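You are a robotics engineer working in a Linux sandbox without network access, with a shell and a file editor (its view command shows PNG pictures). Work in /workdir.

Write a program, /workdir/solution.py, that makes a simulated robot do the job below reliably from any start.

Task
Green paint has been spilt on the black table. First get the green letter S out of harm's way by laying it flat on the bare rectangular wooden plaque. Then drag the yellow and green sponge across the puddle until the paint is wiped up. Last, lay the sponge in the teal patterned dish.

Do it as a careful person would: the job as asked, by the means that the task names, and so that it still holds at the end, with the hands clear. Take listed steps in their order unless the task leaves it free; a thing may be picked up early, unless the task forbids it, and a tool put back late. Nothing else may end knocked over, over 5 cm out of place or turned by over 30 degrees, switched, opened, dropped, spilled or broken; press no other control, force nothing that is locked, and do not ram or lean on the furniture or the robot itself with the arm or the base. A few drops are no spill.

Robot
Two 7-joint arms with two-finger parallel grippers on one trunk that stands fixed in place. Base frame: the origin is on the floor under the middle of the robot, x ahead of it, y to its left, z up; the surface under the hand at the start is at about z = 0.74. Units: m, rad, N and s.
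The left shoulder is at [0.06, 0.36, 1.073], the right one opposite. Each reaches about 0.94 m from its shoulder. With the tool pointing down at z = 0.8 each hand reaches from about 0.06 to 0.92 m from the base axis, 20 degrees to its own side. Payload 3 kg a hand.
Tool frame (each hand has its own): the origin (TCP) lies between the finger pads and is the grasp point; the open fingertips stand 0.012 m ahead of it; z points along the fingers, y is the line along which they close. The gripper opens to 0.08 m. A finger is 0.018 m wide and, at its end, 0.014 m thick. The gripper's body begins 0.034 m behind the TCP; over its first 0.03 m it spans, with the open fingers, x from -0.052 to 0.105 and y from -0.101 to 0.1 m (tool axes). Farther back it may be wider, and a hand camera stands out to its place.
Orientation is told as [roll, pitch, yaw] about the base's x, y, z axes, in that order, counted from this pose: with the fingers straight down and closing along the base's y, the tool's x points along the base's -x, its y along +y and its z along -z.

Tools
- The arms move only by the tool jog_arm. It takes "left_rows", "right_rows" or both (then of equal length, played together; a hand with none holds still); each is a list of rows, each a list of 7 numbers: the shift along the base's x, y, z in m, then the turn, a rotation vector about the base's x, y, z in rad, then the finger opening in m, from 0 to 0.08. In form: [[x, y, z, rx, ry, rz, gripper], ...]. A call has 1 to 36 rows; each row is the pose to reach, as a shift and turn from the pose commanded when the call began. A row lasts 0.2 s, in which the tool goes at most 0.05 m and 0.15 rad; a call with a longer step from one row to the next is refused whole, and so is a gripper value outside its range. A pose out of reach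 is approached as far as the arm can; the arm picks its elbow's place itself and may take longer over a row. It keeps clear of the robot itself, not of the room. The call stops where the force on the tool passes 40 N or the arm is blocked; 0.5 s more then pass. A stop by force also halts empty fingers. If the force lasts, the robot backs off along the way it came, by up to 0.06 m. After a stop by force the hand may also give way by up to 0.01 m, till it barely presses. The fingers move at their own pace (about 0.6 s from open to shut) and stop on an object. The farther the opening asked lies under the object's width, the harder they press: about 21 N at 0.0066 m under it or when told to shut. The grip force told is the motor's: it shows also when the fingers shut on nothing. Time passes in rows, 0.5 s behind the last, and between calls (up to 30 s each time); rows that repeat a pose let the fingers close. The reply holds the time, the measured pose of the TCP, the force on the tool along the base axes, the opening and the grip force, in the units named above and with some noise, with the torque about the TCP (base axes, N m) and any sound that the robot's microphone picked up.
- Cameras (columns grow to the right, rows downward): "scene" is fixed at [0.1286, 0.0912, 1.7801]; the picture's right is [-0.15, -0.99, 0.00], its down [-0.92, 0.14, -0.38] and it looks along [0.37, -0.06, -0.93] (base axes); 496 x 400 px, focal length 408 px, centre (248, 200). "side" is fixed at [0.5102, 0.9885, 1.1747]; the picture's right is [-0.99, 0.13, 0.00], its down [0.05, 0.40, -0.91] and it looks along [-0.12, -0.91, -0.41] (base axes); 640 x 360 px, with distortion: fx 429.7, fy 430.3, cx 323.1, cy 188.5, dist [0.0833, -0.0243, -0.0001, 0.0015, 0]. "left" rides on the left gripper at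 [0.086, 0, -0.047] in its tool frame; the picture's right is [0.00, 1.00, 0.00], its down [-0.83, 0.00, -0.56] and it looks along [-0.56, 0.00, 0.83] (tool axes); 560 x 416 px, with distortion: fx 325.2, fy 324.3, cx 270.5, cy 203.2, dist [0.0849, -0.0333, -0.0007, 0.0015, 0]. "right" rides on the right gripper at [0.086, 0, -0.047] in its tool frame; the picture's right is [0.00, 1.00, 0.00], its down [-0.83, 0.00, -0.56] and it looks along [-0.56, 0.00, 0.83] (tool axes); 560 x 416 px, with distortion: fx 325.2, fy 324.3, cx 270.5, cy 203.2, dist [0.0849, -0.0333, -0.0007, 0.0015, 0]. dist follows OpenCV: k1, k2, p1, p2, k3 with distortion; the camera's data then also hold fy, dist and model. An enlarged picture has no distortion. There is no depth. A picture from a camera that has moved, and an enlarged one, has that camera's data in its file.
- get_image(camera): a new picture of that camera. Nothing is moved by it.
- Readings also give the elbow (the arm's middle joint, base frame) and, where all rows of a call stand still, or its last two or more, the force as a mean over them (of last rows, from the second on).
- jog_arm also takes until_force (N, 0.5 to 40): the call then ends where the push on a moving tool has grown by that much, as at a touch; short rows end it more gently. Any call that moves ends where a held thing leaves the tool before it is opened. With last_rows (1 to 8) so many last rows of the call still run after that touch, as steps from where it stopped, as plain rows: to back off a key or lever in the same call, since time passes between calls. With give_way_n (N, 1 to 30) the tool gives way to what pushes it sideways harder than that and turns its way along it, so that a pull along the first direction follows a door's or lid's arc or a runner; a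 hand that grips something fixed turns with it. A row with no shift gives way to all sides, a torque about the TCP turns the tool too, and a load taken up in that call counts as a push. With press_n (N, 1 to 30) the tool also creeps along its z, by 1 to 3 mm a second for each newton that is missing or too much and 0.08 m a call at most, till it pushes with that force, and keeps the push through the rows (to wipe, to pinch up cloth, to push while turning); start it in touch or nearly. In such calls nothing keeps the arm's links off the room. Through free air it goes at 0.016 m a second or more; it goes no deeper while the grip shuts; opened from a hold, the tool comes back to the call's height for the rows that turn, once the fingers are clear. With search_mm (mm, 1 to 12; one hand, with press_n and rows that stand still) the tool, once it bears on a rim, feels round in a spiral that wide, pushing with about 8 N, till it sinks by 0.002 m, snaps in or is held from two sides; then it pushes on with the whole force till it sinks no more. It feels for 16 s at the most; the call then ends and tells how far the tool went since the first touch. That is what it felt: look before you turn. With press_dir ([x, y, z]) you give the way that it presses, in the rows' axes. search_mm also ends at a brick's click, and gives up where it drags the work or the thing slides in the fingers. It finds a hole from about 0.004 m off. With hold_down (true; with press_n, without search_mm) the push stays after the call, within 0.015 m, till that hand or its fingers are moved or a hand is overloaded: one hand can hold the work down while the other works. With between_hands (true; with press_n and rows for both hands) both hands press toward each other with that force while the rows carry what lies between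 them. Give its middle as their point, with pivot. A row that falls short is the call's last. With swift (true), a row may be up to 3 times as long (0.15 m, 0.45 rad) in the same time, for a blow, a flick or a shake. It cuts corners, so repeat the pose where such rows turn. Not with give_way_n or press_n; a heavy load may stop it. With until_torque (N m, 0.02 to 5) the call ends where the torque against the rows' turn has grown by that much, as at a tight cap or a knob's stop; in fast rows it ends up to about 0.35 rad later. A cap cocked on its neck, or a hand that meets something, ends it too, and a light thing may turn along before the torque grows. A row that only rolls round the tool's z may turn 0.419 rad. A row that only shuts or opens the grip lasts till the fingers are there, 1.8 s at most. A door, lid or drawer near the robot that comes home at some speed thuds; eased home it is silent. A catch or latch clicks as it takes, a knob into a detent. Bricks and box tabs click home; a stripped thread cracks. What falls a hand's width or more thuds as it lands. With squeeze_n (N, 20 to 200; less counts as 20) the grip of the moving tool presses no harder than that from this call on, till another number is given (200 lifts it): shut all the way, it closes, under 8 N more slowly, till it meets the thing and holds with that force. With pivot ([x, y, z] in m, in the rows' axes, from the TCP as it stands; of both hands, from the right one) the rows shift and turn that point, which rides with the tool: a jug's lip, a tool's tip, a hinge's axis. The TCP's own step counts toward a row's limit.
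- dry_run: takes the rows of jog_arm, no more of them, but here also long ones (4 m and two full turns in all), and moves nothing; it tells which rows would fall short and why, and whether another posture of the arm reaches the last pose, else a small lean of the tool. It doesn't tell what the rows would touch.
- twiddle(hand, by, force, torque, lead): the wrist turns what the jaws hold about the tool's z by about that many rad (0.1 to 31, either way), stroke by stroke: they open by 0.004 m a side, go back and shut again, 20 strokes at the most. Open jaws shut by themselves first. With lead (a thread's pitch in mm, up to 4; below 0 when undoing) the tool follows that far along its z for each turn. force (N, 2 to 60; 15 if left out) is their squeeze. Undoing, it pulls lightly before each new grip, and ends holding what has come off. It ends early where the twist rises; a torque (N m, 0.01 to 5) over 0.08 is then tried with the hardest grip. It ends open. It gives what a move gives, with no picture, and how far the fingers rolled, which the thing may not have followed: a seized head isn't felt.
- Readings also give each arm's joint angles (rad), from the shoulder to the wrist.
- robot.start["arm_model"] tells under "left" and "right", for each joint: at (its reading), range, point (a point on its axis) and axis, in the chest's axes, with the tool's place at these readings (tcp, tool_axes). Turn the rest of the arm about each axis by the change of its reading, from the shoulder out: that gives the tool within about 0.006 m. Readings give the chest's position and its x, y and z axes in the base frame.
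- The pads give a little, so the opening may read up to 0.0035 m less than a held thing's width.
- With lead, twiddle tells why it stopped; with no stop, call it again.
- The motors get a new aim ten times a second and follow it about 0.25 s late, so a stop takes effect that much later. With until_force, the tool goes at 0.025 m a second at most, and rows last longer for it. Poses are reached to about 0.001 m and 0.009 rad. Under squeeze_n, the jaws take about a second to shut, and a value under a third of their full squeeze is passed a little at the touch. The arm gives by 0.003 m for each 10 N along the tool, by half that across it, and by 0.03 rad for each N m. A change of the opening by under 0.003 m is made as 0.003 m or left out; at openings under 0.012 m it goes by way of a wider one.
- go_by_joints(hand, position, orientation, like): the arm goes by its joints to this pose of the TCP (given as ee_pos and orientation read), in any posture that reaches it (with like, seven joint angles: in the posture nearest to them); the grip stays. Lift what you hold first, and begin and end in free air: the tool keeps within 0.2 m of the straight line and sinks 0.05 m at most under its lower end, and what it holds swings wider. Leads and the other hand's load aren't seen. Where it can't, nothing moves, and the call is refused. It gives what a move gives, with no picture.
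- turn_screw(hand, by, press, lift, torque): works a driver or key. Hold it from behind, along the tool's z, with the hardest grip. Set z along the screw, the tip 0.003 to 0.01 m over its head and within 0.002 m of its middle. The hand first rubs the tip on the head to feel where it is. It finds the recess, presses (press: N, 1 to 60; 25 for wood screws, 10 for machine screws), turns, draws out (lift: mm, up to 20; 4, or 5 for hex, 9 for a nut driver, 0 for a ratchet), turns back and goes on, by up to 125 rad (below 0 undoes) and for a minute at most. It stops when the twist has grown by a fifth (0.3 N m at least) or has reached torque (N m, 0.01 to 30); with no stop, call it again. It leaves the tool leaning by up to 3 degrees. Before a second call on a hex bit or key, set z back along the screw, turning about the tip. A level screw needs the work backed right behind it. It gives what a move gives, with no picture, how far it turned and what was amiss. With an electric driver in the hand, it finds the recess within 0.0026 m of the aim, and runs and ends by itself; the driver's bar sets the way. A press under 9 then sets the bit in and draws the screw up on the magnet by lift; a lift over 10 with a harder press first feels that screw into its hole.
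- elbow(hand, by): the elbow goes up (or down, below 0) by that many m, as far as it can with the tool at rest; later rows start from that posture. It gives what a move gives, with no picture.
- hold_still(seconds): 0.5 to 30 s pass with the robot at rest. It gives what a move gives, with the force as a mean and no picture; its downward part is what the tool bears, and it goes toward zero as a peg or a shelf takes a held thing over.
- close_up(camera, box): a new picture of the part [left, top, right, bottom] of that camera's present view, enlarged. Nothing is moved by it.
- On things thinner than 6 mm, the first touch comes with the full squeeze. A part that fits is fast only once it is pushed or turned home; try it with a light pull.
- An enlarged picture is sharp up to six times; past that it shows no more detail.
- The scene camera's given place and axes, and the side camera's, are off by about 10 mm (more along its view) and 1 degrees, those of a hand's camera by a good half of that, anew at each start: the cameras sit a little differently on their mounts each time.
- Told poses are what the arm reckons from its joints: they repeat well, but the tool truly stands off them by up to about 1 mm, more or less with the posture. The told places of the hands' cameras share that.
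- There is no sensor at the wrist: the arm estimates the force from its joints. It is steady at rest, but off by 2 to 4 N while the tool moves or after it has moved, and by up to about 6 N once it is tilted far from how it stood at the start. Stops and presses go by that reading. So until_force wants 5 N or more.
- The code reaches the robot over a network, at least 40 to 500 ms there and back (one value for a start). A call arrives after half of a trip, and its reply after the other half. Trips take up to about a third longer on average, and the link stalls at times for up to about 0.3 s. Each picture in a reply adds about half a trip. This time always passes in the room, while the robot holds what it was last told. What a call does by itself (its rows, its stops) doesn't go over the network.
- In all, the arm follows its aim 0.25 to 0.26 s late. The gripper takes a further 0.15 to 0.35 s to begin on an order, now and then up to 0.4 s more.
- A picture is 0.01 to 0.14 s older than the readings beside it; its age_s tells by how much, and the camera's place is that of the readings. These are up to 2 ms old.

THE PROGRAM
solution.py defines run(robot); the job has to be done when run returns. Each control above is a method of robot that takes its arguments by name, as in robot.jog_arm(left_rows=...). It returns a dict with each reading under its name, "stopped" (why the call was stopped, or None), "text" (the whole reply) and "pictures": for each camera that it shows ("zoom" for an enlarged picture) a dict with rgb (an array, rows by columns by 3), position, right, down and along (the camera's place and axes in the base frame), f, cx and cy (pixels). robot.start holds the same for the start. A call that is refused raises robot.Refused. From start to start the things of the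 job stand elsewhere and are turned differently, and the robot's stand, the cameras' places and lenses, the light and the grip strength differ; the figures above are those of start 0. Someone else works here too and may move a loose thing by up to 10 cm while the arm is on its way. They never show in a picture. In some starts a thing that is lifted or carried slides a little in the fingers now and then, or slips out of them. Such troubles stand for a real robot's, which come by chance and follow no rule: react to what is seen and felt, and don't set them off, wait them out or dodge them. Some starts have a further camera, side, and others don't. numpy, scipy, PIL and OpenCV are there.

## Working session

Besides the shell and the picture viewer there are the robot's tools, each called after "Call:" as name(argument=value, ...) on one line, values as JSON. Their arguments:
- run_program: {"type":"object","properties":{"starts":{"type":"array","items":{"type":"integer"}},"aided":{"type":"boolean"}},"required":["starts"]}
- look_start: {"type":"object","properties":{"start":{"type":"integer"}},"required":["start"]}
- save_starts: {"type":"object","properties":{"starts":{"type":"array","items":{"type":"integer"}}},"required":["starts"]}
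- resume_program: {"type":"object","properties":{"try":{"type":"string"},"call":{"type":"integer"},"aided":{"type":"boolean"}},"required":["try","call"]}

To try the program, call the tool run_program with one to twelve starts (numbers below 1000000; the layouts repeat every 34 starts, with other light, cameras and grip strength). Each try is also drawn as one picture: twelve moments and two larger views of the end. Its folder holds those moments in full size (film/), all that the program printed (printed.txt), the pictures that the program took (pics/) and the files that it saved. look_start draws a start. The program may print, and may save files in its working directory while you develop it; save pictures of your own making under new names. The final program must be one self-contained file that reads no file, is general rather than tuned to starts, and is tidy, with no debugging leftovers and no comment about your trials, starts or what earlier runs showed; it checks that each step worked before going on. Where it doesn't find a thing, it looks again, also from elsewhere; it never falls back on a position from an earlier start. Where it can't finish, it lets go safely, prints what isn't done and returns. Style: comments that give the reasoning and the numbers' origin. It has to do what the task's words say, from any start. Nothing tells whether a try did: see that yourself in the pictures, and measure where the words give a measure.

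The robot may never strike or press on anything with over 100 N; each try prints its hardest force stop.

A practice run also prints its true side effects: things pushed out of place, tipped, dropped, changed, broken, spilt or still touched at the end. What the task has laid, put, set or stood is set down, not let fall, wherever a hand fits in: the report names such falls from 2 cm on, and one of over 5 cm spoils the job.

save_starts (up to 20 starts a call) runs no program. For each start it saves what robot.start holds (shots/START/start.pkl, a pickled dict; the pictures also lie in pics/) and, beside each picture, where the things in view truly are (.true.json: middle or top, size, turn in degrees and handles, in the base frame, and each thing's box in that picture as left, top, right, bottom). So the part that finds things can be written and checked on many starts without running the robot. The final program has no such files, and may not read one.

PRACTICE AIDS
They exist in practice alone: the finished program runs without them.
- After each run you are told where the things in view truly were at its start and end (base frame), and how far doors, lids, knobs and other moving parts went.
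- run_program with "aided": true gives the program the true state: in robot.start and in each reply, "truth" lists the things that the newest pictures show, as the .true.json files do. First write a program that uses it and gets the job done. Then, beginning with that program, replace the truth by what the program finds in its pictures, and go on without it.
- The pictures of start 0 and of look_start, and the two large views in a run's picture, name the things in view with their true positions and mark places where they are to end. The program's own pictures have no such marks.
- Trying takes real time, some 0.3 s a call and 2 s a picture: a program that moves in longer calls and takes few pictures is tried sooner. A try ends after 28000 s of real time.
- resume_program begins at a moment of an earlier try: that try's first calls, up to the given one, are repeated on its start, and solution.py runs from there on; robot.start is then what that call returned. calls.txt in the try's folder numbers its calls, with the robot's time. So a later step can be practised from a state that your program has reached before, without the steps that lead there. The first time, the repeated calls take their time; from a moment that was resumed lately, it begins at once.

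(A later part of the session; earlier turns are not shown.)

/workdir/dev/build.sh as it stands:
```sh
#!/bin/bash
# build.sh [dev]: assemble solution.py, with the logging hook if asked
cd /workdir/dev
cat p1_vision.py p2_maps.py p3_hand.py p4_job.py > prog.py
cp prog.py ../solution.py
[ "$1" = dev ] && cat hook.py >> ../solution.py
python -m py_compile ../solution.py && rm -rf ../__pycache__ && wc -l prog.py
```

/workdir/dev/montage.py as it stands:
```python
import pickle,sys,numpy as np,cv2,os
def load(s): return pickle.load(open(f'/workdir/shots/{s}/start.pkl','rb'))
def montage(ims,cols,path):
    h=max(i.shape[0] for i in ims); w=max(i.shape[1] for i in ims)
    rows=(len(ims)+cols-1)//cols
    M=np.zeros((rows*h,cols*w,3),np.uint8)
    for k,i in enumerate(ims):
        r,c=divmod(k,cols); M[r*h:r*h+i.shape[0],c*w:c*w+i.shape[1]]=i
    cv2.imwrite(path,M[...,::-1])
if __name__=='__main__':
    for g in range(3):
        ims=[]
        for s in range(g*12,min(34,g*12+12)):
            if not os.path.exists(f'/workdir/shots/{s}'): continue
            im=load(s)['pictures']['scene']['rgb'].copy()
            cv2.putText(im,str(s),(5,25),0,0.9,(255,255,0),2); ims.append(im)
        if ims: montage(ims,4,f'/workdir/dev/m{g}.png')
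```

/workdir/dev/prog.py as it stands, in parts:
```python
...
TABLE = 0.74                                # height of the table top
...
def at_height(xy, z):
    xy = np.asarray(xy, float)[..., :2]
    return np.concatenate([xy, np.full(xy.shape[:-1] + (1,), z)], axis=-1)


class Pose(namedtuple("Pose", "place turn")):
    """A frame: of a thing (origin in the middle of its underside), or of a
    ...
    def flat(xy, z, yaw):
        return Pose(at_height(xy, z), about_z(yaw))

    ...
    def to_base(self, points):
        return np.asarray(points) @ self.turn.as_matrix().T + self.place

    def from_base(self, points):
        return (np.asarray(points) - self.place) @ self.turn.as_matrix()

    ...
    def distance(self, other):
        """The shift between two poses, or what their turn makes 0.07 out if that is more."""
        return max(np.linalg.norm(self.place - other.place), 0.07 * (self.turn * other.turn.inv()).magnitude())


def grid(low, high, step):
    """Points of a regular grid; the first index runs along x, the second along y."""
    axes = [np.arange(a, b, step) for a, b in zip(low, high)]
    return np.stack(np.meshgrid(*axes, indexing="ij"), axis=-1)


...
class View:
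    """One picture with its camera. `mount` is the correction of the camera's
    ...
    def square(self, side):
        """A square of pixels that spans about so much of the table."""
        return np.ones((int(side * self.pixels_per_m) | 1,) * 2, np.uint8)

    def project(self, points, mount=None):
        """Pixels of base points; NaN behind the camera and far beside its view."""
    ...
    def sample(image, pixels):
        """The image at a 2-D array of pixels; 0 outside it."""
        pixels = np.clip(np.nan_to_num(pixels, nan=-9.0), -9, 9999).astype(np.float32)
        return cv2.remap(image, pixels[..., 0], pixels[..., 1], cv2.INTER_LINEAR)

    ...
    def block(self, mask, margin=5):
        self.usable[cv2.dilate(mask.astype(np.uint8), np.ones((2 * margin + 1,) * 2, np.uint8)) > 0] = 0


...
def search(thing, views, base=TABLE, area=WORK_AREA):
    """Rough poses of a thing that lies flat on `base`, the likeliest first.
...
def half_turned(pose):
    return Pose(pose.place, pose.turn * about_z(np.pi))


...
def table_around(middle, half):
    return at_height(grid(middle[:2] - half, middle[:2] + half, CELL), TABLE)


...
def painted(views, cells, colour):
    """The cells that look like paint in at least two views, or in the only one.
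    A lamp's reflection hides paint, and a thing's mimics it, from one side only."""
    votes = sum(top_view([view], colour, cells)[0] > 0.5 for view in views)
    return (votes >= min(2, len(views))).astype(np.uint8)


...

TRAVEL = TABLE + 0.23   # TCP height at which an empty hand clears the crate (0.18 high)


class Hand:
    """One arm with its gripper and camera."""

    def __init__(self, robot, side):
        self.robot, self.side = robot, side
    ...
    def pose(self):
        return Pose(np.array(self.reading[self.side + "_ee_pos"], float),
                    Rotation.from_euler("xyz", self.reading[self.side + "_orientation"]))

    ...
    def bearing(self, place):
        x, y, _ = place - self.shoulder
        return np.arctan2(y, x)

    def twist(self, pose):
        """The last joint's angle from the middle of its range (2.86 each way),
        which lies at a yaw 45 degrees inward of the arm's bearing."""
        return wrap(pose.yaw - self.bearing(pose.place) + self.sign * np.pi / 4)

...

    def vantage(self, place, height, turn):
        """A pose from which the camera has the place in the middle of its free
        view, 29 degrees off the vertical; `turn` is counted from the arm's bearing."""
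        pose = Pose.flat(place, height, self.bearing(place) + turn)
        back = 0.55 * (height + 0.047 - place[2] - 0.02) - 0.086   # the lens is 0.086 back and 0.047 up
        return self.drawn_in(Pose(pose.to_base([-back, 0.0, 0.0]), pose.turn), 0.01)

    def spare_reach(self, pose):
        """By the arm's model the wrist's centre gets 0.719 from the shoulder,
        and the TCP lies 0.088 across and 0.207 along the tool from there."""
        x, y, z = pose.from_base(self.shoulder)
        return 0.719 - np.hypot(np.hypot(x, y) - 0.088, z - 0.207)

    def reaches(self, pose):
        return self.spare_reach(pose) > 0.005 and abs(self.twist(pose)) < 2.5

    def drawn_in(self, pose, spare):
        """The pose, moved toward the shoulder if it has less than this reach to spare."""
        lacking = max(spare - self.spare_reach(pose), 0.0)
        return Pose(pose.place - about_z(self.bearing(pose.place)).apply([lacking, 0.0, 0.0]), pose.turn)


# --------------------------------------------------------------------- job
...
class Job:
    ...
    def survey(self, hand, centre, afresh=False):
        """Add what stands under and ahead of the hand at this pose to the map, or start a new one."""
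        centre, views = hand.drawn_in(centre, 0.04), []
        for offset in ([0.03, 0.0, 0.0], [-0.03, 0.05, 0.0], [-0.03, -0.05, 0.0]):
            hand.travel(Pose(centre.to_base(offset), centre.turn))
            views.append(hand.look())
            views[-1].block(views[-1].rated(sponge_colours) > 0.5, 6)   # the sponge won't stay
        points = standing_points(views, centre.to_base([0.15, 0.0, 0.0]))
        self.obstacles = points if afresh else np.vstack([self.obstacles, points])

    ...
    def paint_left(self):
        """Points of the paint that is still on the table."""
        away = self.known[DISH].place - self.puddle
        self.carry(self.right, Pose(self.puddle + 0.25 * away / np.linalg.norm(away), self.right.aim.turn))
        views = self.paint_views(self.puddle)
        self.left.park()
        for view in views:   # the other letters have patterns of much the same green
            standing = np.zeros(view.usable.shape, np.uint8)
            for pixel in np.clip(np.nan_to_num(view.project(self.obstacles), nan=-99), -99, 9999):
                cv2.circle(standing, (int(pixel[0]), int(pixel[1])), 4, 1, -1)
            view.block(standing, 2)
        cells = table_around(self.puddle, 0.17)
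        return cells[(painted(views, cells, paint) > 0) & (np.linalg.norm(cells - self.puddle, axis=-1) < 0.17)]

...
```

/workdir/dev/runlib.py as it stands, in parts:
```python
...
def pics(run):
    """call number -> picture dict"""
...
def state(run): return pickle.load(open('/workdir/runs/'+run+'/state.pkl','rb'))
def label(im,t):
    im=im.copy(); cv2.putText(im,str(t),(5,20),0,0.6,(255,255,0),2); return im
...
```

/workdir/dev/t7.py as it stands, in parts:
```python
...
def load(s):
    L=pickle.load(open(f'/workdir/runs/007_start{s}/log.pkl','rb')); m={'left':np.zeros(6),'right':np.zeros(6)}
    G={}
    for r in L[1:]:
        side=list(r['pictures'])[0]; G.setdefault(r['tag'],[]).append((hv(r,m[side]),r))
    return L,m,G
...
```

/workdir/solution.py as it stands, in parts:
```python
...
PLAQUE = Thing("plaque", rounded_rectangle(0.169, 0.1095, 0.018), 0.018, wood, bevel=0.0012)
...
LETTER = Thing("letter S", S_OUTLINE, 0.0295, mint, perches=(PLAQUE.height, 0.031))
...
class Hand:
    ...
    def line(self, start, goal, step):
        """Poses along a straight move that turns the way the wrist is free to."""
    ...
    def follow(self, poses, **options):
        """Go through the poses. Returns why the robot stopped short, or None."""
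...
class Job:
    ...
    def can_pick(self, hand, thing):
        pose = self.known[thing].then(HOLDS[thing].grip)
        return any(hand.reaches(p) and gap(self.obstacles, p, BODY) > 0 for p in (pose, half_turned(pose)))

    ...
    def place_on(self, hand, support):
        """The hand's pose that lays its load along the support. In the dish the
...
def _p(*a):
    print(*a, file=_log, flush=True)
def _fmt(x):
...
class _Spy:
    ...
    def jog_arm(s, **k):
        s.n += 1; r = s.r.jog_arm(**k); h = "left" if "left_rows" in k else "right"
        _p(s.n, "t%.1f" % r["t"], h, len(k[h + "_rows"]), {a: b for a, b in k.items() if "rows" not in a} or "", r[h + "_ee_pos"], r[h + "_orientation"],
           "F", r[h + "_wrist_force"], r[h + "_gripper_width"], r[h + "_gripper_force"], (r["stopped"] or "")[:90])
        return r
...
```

View /workdir/dev/a.png

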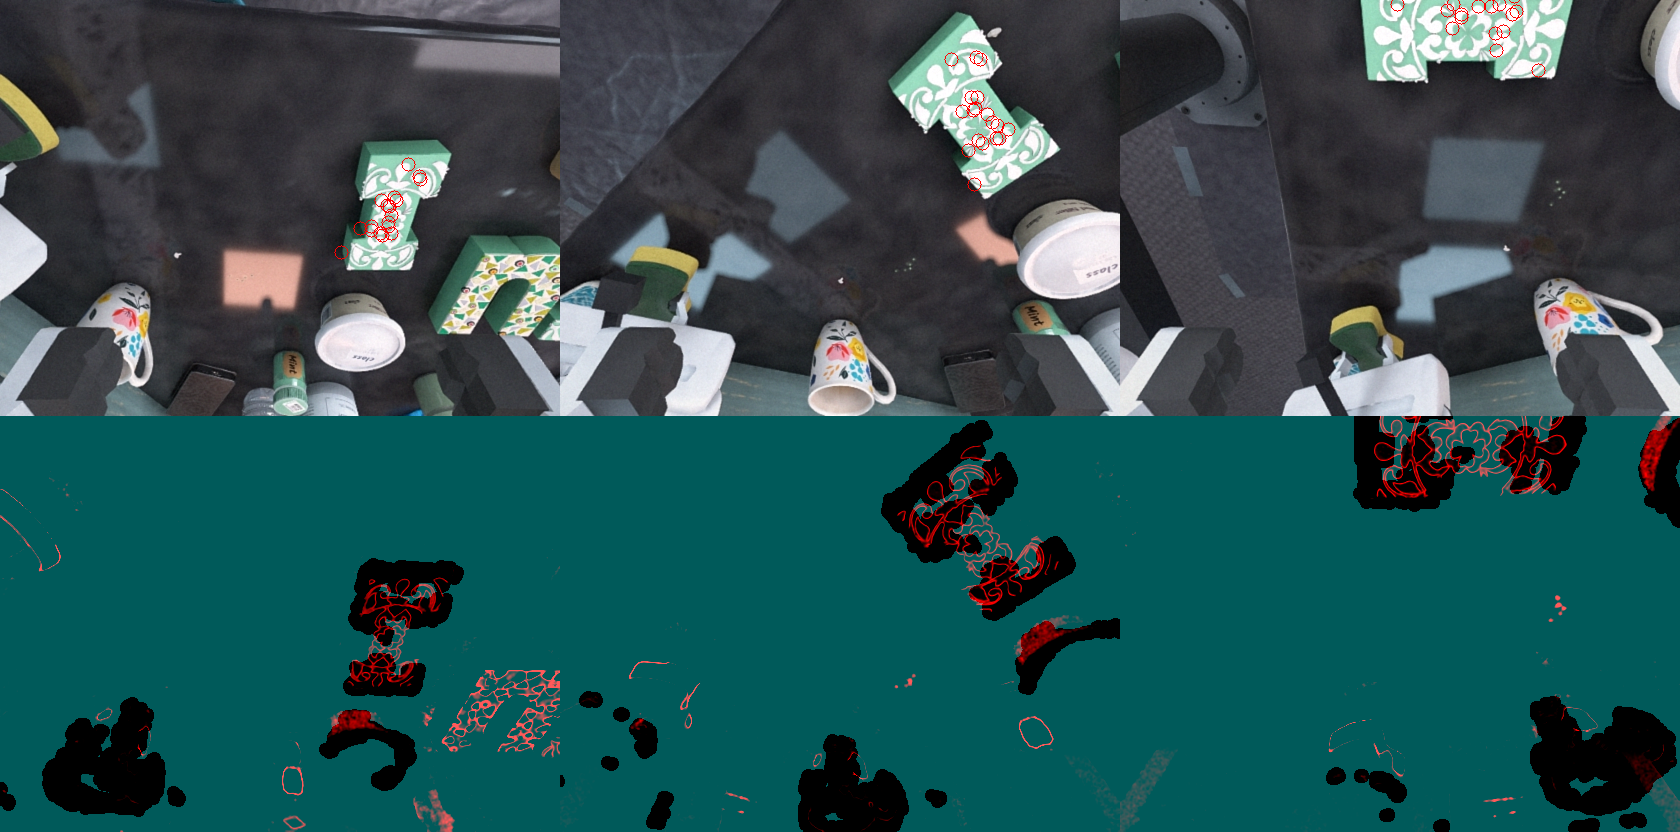

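```bash
cd /workdir/dev; python - <<'EOF'
s=open('p3_hand.py').read()
i=s.index("    def vantage(")
s=s[:i]+'''    def vantage(self, place, height, turn):
        """A pose from which the camera has the place in the middle of its free
        view, 29 degrees off the vertical; `turn` is counted from the arm's bearing.
        A place close to the shoulder is looked at from the opposite side."""
        back = 0.55 * (height + 0.047 - place[2] - 0.02) - 0.086   # the lens is 0.086 back and 0.047 up
        over = Pose.flat(place, height, self.bearing(place) + turn)
        poses = [Pose(p.to_base([-back, 0.0, 0.0]), p.turn) for p in (over, half_turned(over))]
        best = min(poses, key=lambda p: p.distance(self.within_reach(p, 0.015)) + (abs(self.twist(p)) > TWIST))
        return self.within_reach(best, 0.015)

    def reaches(self, pose):
        x, y, z = pose.from_base(self.shoulder)
        return np.hypot(np.hypot(x, y) - WRIST[0], z - WRIST[1]) < ARM[1] - 0.005 and abs(self.twist(pose)) < TWIST

    def within_reach(self, pose, spare):
        """An upright pose, moved to or from the shoulder till the arm has so much to spare."""
        x, y, z = pose.place - self.shoulder
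        limits = [WRIST[0] + np.sqrt(max(length ** 2 - (z + WRIST[1]) ** 2, 0.0))
                  for length in (ARM[0] + spare, ARM[1] - spare)]
        radius = np.hypot(x, y)
        return Pose(pose.place + (np.clip(radius, *limits) / radius - 1) * np.array([x, y, 0.0]), pose.turn)
'''
s=s.replace('''(0.18 high)

''','''(0.18 high)
# From the arm's model:
ARM = (0.22, 0.719)     # from shoulder to wrist, with the elbow fully bent and straight
WRIST = (0.088, 0.207)  # from the TCP to the wrist, across and along the tool
TWIST = 2.5             # how much of the last joint's 2.86 each way is used

''')
s=s.replace('''        """The last joint's angle from the middle of its range (2.86 each way),
        which lies at a yaw 45 degrees inward of the arm's bearing."""''','''        """The last joint's angle from the middle of its range, which lies at a
        yaw 45 degrees inward of the arm's bearing."""''')
open('p3_hand.py','w').write(s)
s=open('p4_job.py').read()
s=s.replace("hand.drawn_in(centre, 0.04)","hand.within_reach(centre, 0.04)")
open('p4_job.py','w').write(s)
EOF
./build.sh dev
cat > t_x.py <<'EOF'
from runlib import *
from prog import *
import os
for d in sorted(glob.glob('/workdir/runs/01[1-4]*/state.pkl')):
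    run=d.split('/')[-2]; st=state(run)
    if st['puddle'] is None: continue
    P=pics(run); last=[]; out=[]
    for l in open('/workdir/runs/%s/dev_log.txt'%run):
        m=re.match(r'(\d+) picture left',l)
        if m: last.append(int(m.group(1)))
        if 'find_puddle' in l: sets=[last[-6:-3]]
        if 'paint_left' in l: sets.append(last[-3:])
    for k,ns in enumerate(sets[:3]):
        views=[View(P[n],st['left']) for n in ns]
        cells=table_around(st['puddle'],.17)
        m=(painted(views, cells, paint) > 0) & (np.linalg.norm(cells - st['puddle'], axis=-1) < 0.17)
        pts=cells[m]
        if not len(pts): out.append('none'); continue
        near=cKDTree(st['obstacles'][:,:2]).query(pts[:,:2])[0]<.025
        b=np.array([v.sample(v.bright/v.dark,v.project(pts)[None])[0] for v in views]); b=np.median(b,axis=0)
        f=lambda a:'%4d[%s]'%(len(a),' '.join('%.1f'%x for x in np.percentile(a,[5,50,95]))) if len(a) else '   0'
        out.append('free'+f(b[~near])+' near'+f(b[near]))
    print(run,' | '.join(out))
EOF
python t_x.py
```

```text
1148 prog.py
011_start1 free2461[1.5 3.1 3.1] near  58[1.3 1.8 4.4] | free 318[1.3 1.7 3.3] near   6[3.2 3.8 4.4] | free   0 near  21[3.7 4.3 4.7]
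011_start20 free2370[1.6 3.0 3.1] near  75[1.2 1.8 3.1] | free 260[1.3 1.6 3.4] near   4[3.1 4.3 4.4] | free   0 near  12[3.6 4.3 4.6]
011_start5 free2333[1.6 3.1 3.2] near  45[1.2 1.7 2.3]
011_start6 free2288[1.6 3.0 3.1] near  93[1.2 2.1 3.0] | free 267[1.3 1.8 3.4] near   0 | none
012_start10 free2317[1.6 3.0 3.2] near 105[1.2 2.3 3.1] | free 296[1.3 1.6 3.4] near   6[4.4 4.4 4.9] | free   3[1.8 2.1 2.1] near   7[2.0 4.5 4.7]
012_start2 free2331[1.7 3.2 3.2] near 114[1.3 2.6 4.8] | free 319[1.3 1.6 3.4] near  41[3.4 4.7 5.2] | free   0 near  26[4.1 4.8 5.0]
012_start5 free2340[1.6 3.1 3.1] near  50[1.1 1.7 2.4] | free  59[1.3 1.5 1.6] near   0 | none
012_start8 free2308[1.6 3.1 3.2] near  79[1.2 2.1 3.1] | free 331[1.3 1.6 3.3] near   0 | none
012_start9 free2380[1.4 1.7 3.2] near  71[1.3 1.5 3.5] | free 154[1.4 1.6 1.9] near   0 | free   0 near   2[3.9 4.1 4.3]Traceback (most recent call last):
  File "/workdir/dev/t_x.py", line 14, in <module>
    views=[View(P[n],st['left']) for n in ns]
                ~^^^
KeyError: 93
```

```bash
cd /workdir/dev; cat > t_x.py <<'EOF'
from runlib import *
from prog import *
import os
for d in sorted(glob.glob('/workdir/runs/01[124]*/state.pkl')):
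    run=d.split('/')[-2]; st=state(run)
    if st['puddle'] is None: continue
    P=pics(run); last=[]; out=[]; sets=[]
    for l in open('/workdir/runs/%s/dev_log.txt'%run):
        m=re.match(r'(\d+) picture left',l)
        if m: last.append(int(m.group(1)))
        if 'paint_left' in l: sets.append(last[-3:])
    for k,ns in enumerate(sets[:3]):
        res=[]
        for close in (0.001,0.03,0.06):
            views=[View(P[n],st['left']) for n in ns]
            for view in views:
                standing = np.zeros(view.usable.shape, np.uint8)
                for pixel in np.clip(np.nan_to_num(view.project(st['obstacles']), nan=-99), -99, 9999):
                    cv2.circle(standing, (int(pixel[0]), int(pixel[1])), 4, 1, -1)
                view.block(cv2.morphologyEx(standing,cv2.MORPH_CLOSE,view.square(close)), 2)
            cells=table_around(st['puddle'],.17)
            m=(painted(views, cells, paint) > 0) & (np.linalg.norm(cells - st['puddle'], axis=-1) < 0.17)
            res.append(int(m.sum()))
        out.append(res)
    print(run,out)
EOF
python t_x.py
```

```text
011_start1 [[318, 318, 318], [3, 2, 0]]
011_start20 [[260, 260, 260], [0, 0, 0]]
011_start5 []
011_start6 [[267, 267, 267], [0, 0, 0]]
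012_start10 [[296, 296, 296], [3, 3, 3]]
012_start2 [[324, 321, 319], [4, 0, 0]]
012_start5 [[59, 59, 59], [0, 0, 0]]
012_start8 [[331, 331, 331], [0, 0, 0]]
012_start9 [[154, 154, 154], [0, 0, 0]]
014_start48 [[240, 240, 240], [0, 0, 0]]
014_start49 [[325, 325, 325], [14, 14, 14], [0, 0, 0]]
014_start50 [[284, 275, 268], [8, 3, 0], [17, 7, 0]]
014_start51 [[184, 184, 184], [0, 0, 0]]
014_start52 [[245, 245, 245], [13, 13, 13], [0, 0, 0]]
014_start55 [[336, 333, 332], [1, 1, 0]]
014_start56 [[307, 307, 306], [3, 3, 2]]
014_start58 [[270, 269, 268], [7, 7, 5], [4, 4, 1]]
014_start59 [[357, 357, 357], [4, 4, 4]]
014_start60 [[277, 277, 277], [2, 2, 0]]
014_start61 [[308, 306, 304], [4, 0, 0]]
```

```bash
cd /workdir/dev; python - <<'EOF'
s=open('p4_job.py').read()
s=s.replace('''            view.block(standing, 2)''','''            view.block(cv2.morphologyEx(standing, cv2.MORPH_CLOSE, view.square(0.06)), 2)   # the map has holes''')
open('p4_job.py','w').write(s)
EOF
./build.sh dev
cat > t_wipe.py <<'EOF'
from runlib import *
from prog import *
ims=[]
for run in sys.argv[1:]:
    st=state(run); P=pics(run); last=[]; sets=[]; strokes=[[]]
    for l in open('/workdir/runs/%s/dev_log.txt'%run):
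        m=re.match(r'(\d+) picture left',l)
        if m: last.append(int(m.group(1)))
        if 'find_puddle' in l: sets=[last[-6:-3]]
        m=re.search(r'plan_stroke.*\[P\((\S+) (\S+) .*P\((\S+) (\S+) ',l)
        if m: strokes[-1].append(np.array(list(map(float,m.groups()))).reshape(2,2))
        if 'paint_left' in l: sets.append(last[-3:]); strokes.append([])
    row=[]
    for k,ns in list(enumerate(sets))[:2]+list(enumerate(sets))[-1:]:
        views=[View(P[n],st['left']) for n in ns]
        pts=at_height(grid(st['puddle'][:2]-.18,st['puddle'][:2]+.18,.001),TABLE)
        L=np.array([v.sample(v.picture['rgb'],v.project(pts)) for v in views]).astype(np.float32)
        im=np.clip(np.median(L,axis=0)*2,0,255).astype(np.uint8)
        if k<2:
          for a,b in strokes[k]:
            f=lambda p:tuple(int(x) for x in ((p-st['puddle'][:2]+.18)*1000)[::-1])
            cv2.arrowedLine(im,f(a),f(b),(255,0,0),1,tipLength=.05)
        g=np.median([v.sample(v.green,v.project(pts)) for v in views],axis=0)
        row.append(label(im,run[4:]+' r%d'%k))
    row.append(np.repeat(np.clip(128+g*1500,0,255).astype(np.uint8)[...,None],3,2)); ims+=row
montage(ims,4,'/workdir/dev/a.png')
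EOF
python t_wipe.py 014_start49 014_start56 014_start59
```

```text
1148 prog.py
```

View /workdir/dev/a.png

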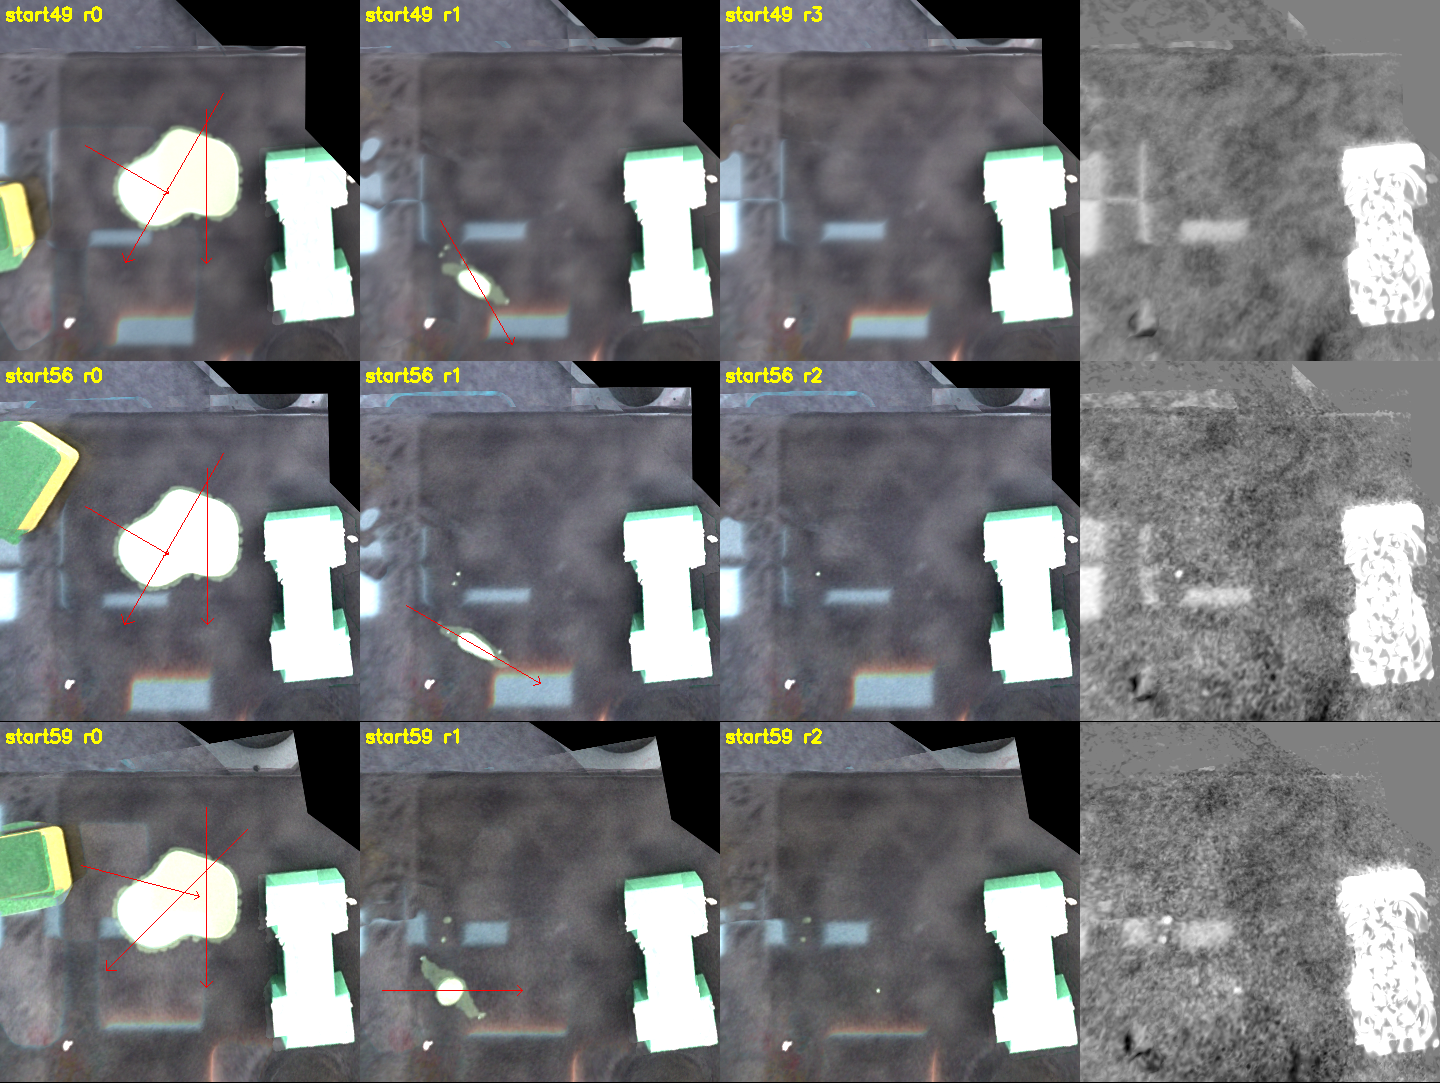

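```bash
cd /workdir/dev; cat > sabotage.py <<'EOF'

# ---- practice only: drop things in mid-carry, and corrupt remembered poses
_rng = np.random.default_rng(int(_time.time() * 1000) % 2 ** 31)
_done = set()
_carry = Job.carry
_count = {"sponge": 0}
_drop_at = _rng.choice(["wipe", "dish", "dish"])
def _drop(job, hand, pose):
    _carry(job, hand, pose)
    _p("SABOTAGE drop", hand.load.name, _fmt(hand.pose))
    rows = [[0, 0, 0, 0, 0, 0, min(.08, hand.width + .008) if hand.load is LETTER else .075]] * 3
    job.robot.jog_arm(**{hand.side + "_rows": rows})
    job.robot.jog_arm(**{hand.side + "_rows": [[0, 0, 0, 0, 0, 0, hand.opening]] * 4})
    hand.follow([hand.aim] * 2)
_lay = Job.lay
def lay(self, hand, support):
    if ("drop", support) not in _done and (support is PLAQUE or _drop_at == "dish"):
        _done.add(("drop", support))
        path = hand.line(hand.aim, self.place_on(hand, support), 0.01)
        _drop(self, hand, path[int(len(path) * _rng.uniform(*((0.2, 0.95) if support is PLAQUE else (0.6, 0.95))))])
    if ("move", support) not in _done:
        _done.add(("move", support))
        a, r = _rng.uniform(0, 6.28), _rng.uniform(0.03, 0.1)
        k = self.known[support]
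        self.known[support] = Pose(k.place + [abs(r * np.cos(a)) * (1 if support is PLAQUE else -1), r * np.sin(a), 0], k.turn)
        _p("SABOTAGE move", support.name, _fmt(self.known[support]))
    return _lay(self, hand, support)
Job.lay = lay
_stroke = Job.stroke
def stroke(self, first, last):
    if _drop_at == "wipe" and "wipe" not in _done:
        _done.add("wipe"); _drop(self, self.right, last)
    return _stroke(self, first, last)
Job.stroke = stroke
EOF
./build.sh dev; cat sabotage.py >> ../solution.py
cat > brief.py <<'EOF'
import sys,re
for run in sys.argv[1:]:
    print('==',run)
    for l in open('/workdir/runs/%s/dev_log.txt'%run):
        if re.search(r'SABOTAGE|measure|RAISED|still\?|can_pick.*False|stopped|blocked',l) or (re.search('TRUTH (daisy|sponge)',l) and '-t' in sys.argv): 
            if re.search(r'^   (pick|lay|release) ',l) and 'RAISED' not in l: continue
            print(re.sub(r'\[[^\]]*\] -> ','',l.rstrip().replace(' . ',' '))[:150])
EOF
```

```text
1148 prog.py
```

Call:
run_program(starts=[57,62,64,65,66,67], aided=true)

```text
start 57: the program ran to its end; ended at 686 s after 288 calls; force stops 0; side effects: none; picture: runs/016_start57/film.png
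truly, at the start (base frame, m): daisy letter middle [0.588, 0.024, 0.758], turned -90.0 degrees; bare plaque middle [0.36, 0.402, 0.749], turned -6.0 degrees; sponge middle [0.382, -0.149, 0.756]; patterned dish top [0.383, -0.348, 0.745], turned -150.0 degrees; tub lid middle [0.654, 0.16, 0.789], turned -144.0 degrees; flowered mug middle [0.661, -0.145, 0.791], turned -154.0 degrees; stencilled serif letter middle [0.463, 0.157, 0.755], turned -90.0 degrees; filler tub middle [0.654, 0.16, 0.765], turned -144.0 degrees; mosaic letter middle [0.568, 0.323, 0.755], turned -90.0 degrees; jar lid middle [0.778, 0.082, 0.805], turned -97.0 degrees; filler crumb middle [0.562, -0.082, 0.741], turned -39.0 degrees; jar lid middle [0.817, 0.334, 0.819], turned -155.0 degrees; stencilled tee letter middle [0.565, 0.449, 0.755], turned -90.0 degrees; mint paint jar middle [0.778, 0.082, 0.775], turned -97.0 degrees; patterned dish middle [0.383, -0.348, 0.75], turned -150.0 degrees; bottle cap middle [0.895, 0.048, 0.934], turned -119.0 degrees
truly, at the end (base frame, m): daisy letter middle [0.36, 0.403, 0.776], turned -94.0 degrees; bare plaque middle [0.36, 0.402, 0.749], turned -6.0 degrees; sponge middle [0.389, -0.331, 0.768]; patterned dish top [0.383, -0.348, 0.745], turned -150.0 degrees; filler crumb middle [0.486, 0.539, 0.741], turned 14.0 degrees; stencilled tee letter middle [0.565, 0.449, 0.755], turned -90.0 degrees; patterned dish middle [0.383, -0.348, 0.75], turned -150.0 degrees; mosaic letter middle [0.568, 0.323, 0.755], turned -90.0 degrees
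truly, parts that move: phone cover turns from 0 (shut) to 175 (open) degrees: -0 at the start, -0 to -0 on the way, -0 at the end
the letter S has moved
the letter S slipped out of the fingers
the plaque has moved
paint left: 11.6 cm2
paint left: 0.0 cm2
the sponge slipped out of the fingers
the right hand fell short of its goal: out of reach
the right hand fell short of its goal: out of reach
the right hand fell short of its goal: out of reach
the right hand fell short of its goal: out of reach
the right hand fell short of its goal: out of reach
the right hand fell short of its goal: out of reach
the right hand fell short of its goal: out of reach
the right hand fell short of its goal: out of reach
the right hand fell short of its goal: out of reach
Not done: the sponge is not in the dish

start 62: the program ran to its end; ended at 700 s after 322 calls; force stops 0; side effects: none; picture: runs/016_start62/film.png
truly, at the start (base frame, m): daisy letter middle [0.738, 0.024, 0.758], turned -90.0 degrees; bare plaque middle [0.516, 0.408, 0.749], turned -87.0 degrees; sponge middle [0.503, -0.152, 0.756]; patterned dish top [0.525, -0.384, 0.745], turned 125.0 degrees; stencilled serif letter middle [0.613, 0.156, 0.755], turned -90.0 degrees; filler crumb middle [0.569, 0.202, 0.741], turned -90.0 degrees; flowered mug middle [0.811, -0.145, 0.791], turned -154.0 degrees; filler crumb middle [0.712, -0.082, 0.741], turned -39.0 degrees; mosaic letter middle [0.718, 0.322, 0.755], turned -90.0 degrees; patterned dish middle [0.525, -0.384, 0.75], turned 125.0 degrees; tub lid middle [0.804, 0.16, 0.789], turned -144.0 degrees; filler tub middle [0.804, 0.16, 0.765], turned -144.0 degrees; stencilled tee letter middle [0.715, 0.449, 0.755], turned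 -90.0 degrees; painted crate middle [0.98, -0.389, 0.829], turned -150.0 degrees; jar lid middle [0.928, 0.082, 0.805], turned -97.0 degrees
truly, at the end (base frame, m): daisy letter middle [0.513, 0.409, 0.776], turned 4.0 degrees; bare plaque middle [0.515, 0.409, 0.749], turned -87.0 degrees; sponge middle [0.526, -0.381, 0.761]; patterned dish top [0.525, -0.384, 0.745], turned 125.0 degrees; filler crumb middle [0.636, 0.539, 0.741], turned 14.0 degrees; patterned dish middle [0.525, -0.384, 0.75], turned 125.0 degrees; stencilled tee letter middle [0.715, 0.449, 0.755], turned -90.0 degrees
truly, parts that move: phone cover turns from 0 (shut) to 175 (open) degrees: -0 at the start, -0 to -0 on the way, -0 at the end
the letter S has moved
the letter S slipped out of the fingers
the letter S slipped out of the fingers
the sponge slipped out of the fingers
paint left: 11.9 cm2
paint left: 0.3 cm2
paint left: 0.0 cm2
the dish has moved
Done.

start 64: the program ran to its end; ended at 589 s after 272 calls; force stops 0; side effects: none; picture: runs/016_start64/film.png
truly, at the start (base frame, m): daisy letter middle [0.688, -0.026, 0.758], turned -90.0 degrees; bare plaque middle [0.515, 0.298, 0.749], turned -86.0 degrees; sponge middle [0.511, -0.18, 0.756]; patterned dish top [0.47, -0.415, 0.745], turned 79.0 degrees; patterned dish middle [0.47, -0.415, 0.75], turned 79.0 degrees; mosaic letter middle [0.668, 0.273, 0.755], turned -90.0 degrees; tub lid middle [0.754, 0.111, 0.789], turned -144.0 degrees; flowered mug middle [0.761, -0.195, 0.791], turned -154.0 degrees; stencilled serif letter middle [0.563, 0.107, 0.755], turned -90.0 degrees; filler crumb middle [0.662, -0.132, 0.741], turned -39.0 degrees; stencilled tee letter middle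 [0.665, 0.399, 0.755], turned -90.0 degrees; filler tub middle [0.754, 0.111, 0.765], turned -144.0 degrees; jar lid middle [0.917, 0.284, 0.819], turned -155.0 degrees; sage paint jar middle [0.917, 0.284, 0.782], turned -155.0 degrees; jar lid middle [0.878, 0.033, 0.805], turned -97.0 degrees; mint paint jar middle [0.878, 0.033, 0.775], turned -97.0 degrees
truly, at the end (base frame, m): daisy letter middle [0.514, 0.297, 0.776], turned 5.0 degrees; bare plaque middle [0.515, 0.298, 0.749], turned -86.0 degrees; sponge middle [0.471, -0.414, 0.761]; patterned dish top [0.47, -0.415, 0.745], turned 79.0 degrees; patterned dish middle [0.47, -0.415, 0.75], turned 79.0 degrees; stencilled tee letter middle [0.665, 0.399, 0.755], turned -90.0 degrees
truly, parts that move: phone cover turns from 0 (shut) to 175 (open) degrees: -0 at the start, -0 to -0 on the way, -0 at the end
the letter S slipped out of the fingers
the plaque has moved
paint left: 10.5 cm2
paint left: 0.0 cm2
the sponge slipped out of the fingers
the dish has moved
Done.

start 65: the program ran to its end; ended at 503 s after 247 calls; force stops 0; side effects: none; picture: runs/016_start65/film.png
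truly, at the start (base frame, m): daisy letter middle [0.657, 0.015, 0.758], turned -86.0 degrees; bare plaque middle [0.449, 0.364, 0.749], turned -101.0 degrees; sponge middle [0.515, -0.183, 0.756]; patterned dish top [0.489, -0.386, 0.745], turned 149.0 degrees; stencilled serif letter middle [0.563, 0.156, 0.755], turned -90.0 degrees; filler crumb middle [0.519, 0.202, 0.741], turned -90.0 degrees; patterned dish middle [0.489, -0.386, 0.75], turned 149.0 degrees; tub lid middle [0.754, 0.16, 0.789], turned -144.0 degrees; mosaic letter middle [0.668, 0.322, 0.755], turned -90.0 degrees; filler tub middle [0.754, 0.16, 0.765], turned -144.0 degrees; filler crumb middle [0.662, -0.082, 0.741], turned -39.0 degrees; flowered mug middle [0.761, -0.145, 0.791], turned -154.0 degrees; jar lid middle [0.878, 0.082, 0.805], turned -97.0 degrees; stencilled tee letter middle [0.665, 0.449, 0.755], turned -90.0 degrees; mint paint jar middle [0.878, 0.082, 0.775], turned -97.0 degrees; jar lid middle [0.917, 0.334, 0.819], turned -155.0 degrees
truly, at the end (base frame, m): daisy letter middle [0.449, 0.363, 0.776], turned -11.0 degrees; bare plaque middle [0.449, 0.364, 0.749], turned -101.0 degrees; sponge middle [0.49, -0.386, 0.761]; patterned dish top [0.489, -0.386, 0.745], turned 149.0 degrees; patterned dish middle [0.489, -0.386, 0.75], turned 149.0 degrees; stencilled tee letter middle [0.665, 0.449, 0.755], turned -90.0 degrees
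truly, parts that move: phone cover turns from 0 (shut) to 175 (open) degrees: -0 at the start, -0 to -0 on the way, -0 at the end
the letter S slipped out of the fingers
the plaque has moved
the sponge slipped out of the fingers
paint left: 10.2 cm2
paint left: 0.2 cm2
the dish has moved
Done.

start 66: the program ran to its end; ended at 611 s after 296 calls; force stops 0; side effects: letter s was dropped, not set down; daisy letter was let fall 6 cm into its place; picture: runs/016_start66/film.png
truly, at the start (base frame, m): daisy letter middle [0.688, 0.024, 0.758], turned -90.0 degrees; bare plaque middle [0.458, 0.423, 0.749], turned -96.0 degrees; sponge middle [0.537, -0.09, 0.756]; patterned dish top [0.48, -0.304, 0.745], turned 17.0 degrees; filler crumb middle [0.519, 0.202, 0.741], turned -90.0 degrees; stencilled serif letter middle [0.563, 0.156, 0.755], turned -90.0 degrees; patterned dish middle [0.48, -0.304, 0.75], turned 17.0 degrees; mosaic letter middle [0.668, 0.322, 0.755], turned -90.0 degrees; flowered mug middle [0.761, -0.145, 0.791], turned -154.0 degrees; tub lid middle [0.754, 0.16, 0.789], turned -144.0 degrees; filler crumb middle [0.662, -0.082, 0.741], turned -39.0 degrees; filler tub middle [0.754, 0.16, 0.765], turned -144.0 degrees; stencilled tee letter middle [0.665, 0.449, 0.755], turned -90.0 degrees
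truly, at the end (base frame, m): daisy letter middle [0.458, 0.423, 0.776], turned -4.0 degrees; bare plaque middle [0.458, 0.423, 0.749], turned -96.0 degrees; sponge middle [0.482, -0.306, 0.761]; patterned dish top [0.48, -0.304, 0.745], turned 17.0 degrees; filler crumb middle [0.586, 0.539, 0.741], turned 14.0 degrees; stencilled tee letter middle [0.665, 0.449, 0.755], turned -90.0 degrees; patterned dish middle [0.48, -0.304, 0.75], turned 17.0 degrees
truly, parts that move: phone cover turns from 0 (shut) to 175 (open) degrees: -0 at the start, -0 to -0 on the way, -0 at the end
the letter S slipped out of the fingers
the plaque has moved
paint left: 12.0 cm2
paint left: 0.0 cm2
the sponge slipped out of the fingers
the fingers met something on their way round the sponge
the dish has moved
Done.

start 67: the program ran to its end; ended at 524 s after 252 calls; force stops 0; side effects: none; picture: runs/016_start67/film.png
truly, at the start (base frame, m): daisy letter middle [0.638, 0.024, 0.758], turned -90.0 degrees; bare plaque middle [0.383, 0.408, 0.749], turned -85.0 degrees; sponge middle [0.411, -0.137, 0.756]; patterned dish top [0.41, -0.347, 0.745], turned 71.0 degrees; stencilled serif letter middle [0.513, 0.156, 0.755], turned -90.0 degrees; flowered mug middle [0.711, -0.145, 0.791], turned -154.0 degrees; filler crumb middle [0.469, 0.202, 0.741], turned -90.0 degrees; patterned dish middle [0.41, -0.347, 0.75], turned 71.0 degrees; tub lid middle [0.704, 0.16, 0.789], turned -144.0 degrees; filler crumb middle [0.612, -0.082, 0.741], turned -39.0 degrees; mosaic letter middle [0.618, 0.322, 0.755], turned -90.0 degrees; filler tub middle [0.704, 0.16, 0.765], turned -144.0 degrees; painted crate middle [0.88, -0.389, 0.829], turned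 -150.0 degrees; stencilled tee letter middle [0.615, 0.449, 0.755], turned -90.0 degrees; jar lid middle [0.828, 0.082, 0.805], turned -97.0 degrees
truly, at the end (base frame, m): daisy letter middle [0.382, 0.408, 0.776], turned 7.0 degrees; bare plaque middle [0.383, 0.408, 0.749], turned -85.0 degrees; sponge middle [0.42, -0.347, 0.761]; patterned dish top [0.42, -0.348, 0.745], turned 73.0 degrees; filler crumb middle [0.536, 0.539, 0.741], turned 14.0 degrees; stencilled tee letter middle [0.615, 0.449, 0.755], turned -90.0 degrees; patterned dish middle [0.42, -0.348, 0.75], turned 73.0 degrees; mosaic letter middle [0.618, 0.322, 0.755], turned -90.0 degrees
truly, parts that move: phone cover turns from 0 (shut) to 175 (open) degrees: -0 at the start, -0 to -0 on the way, -0 at the end
the letter S slipped out of the fingers
the plaque has moved
paint left: 12.5 cm2
paint left: 0.0 cm2
the sponge slipped out of the fingers
the dish has moved
Done.
```

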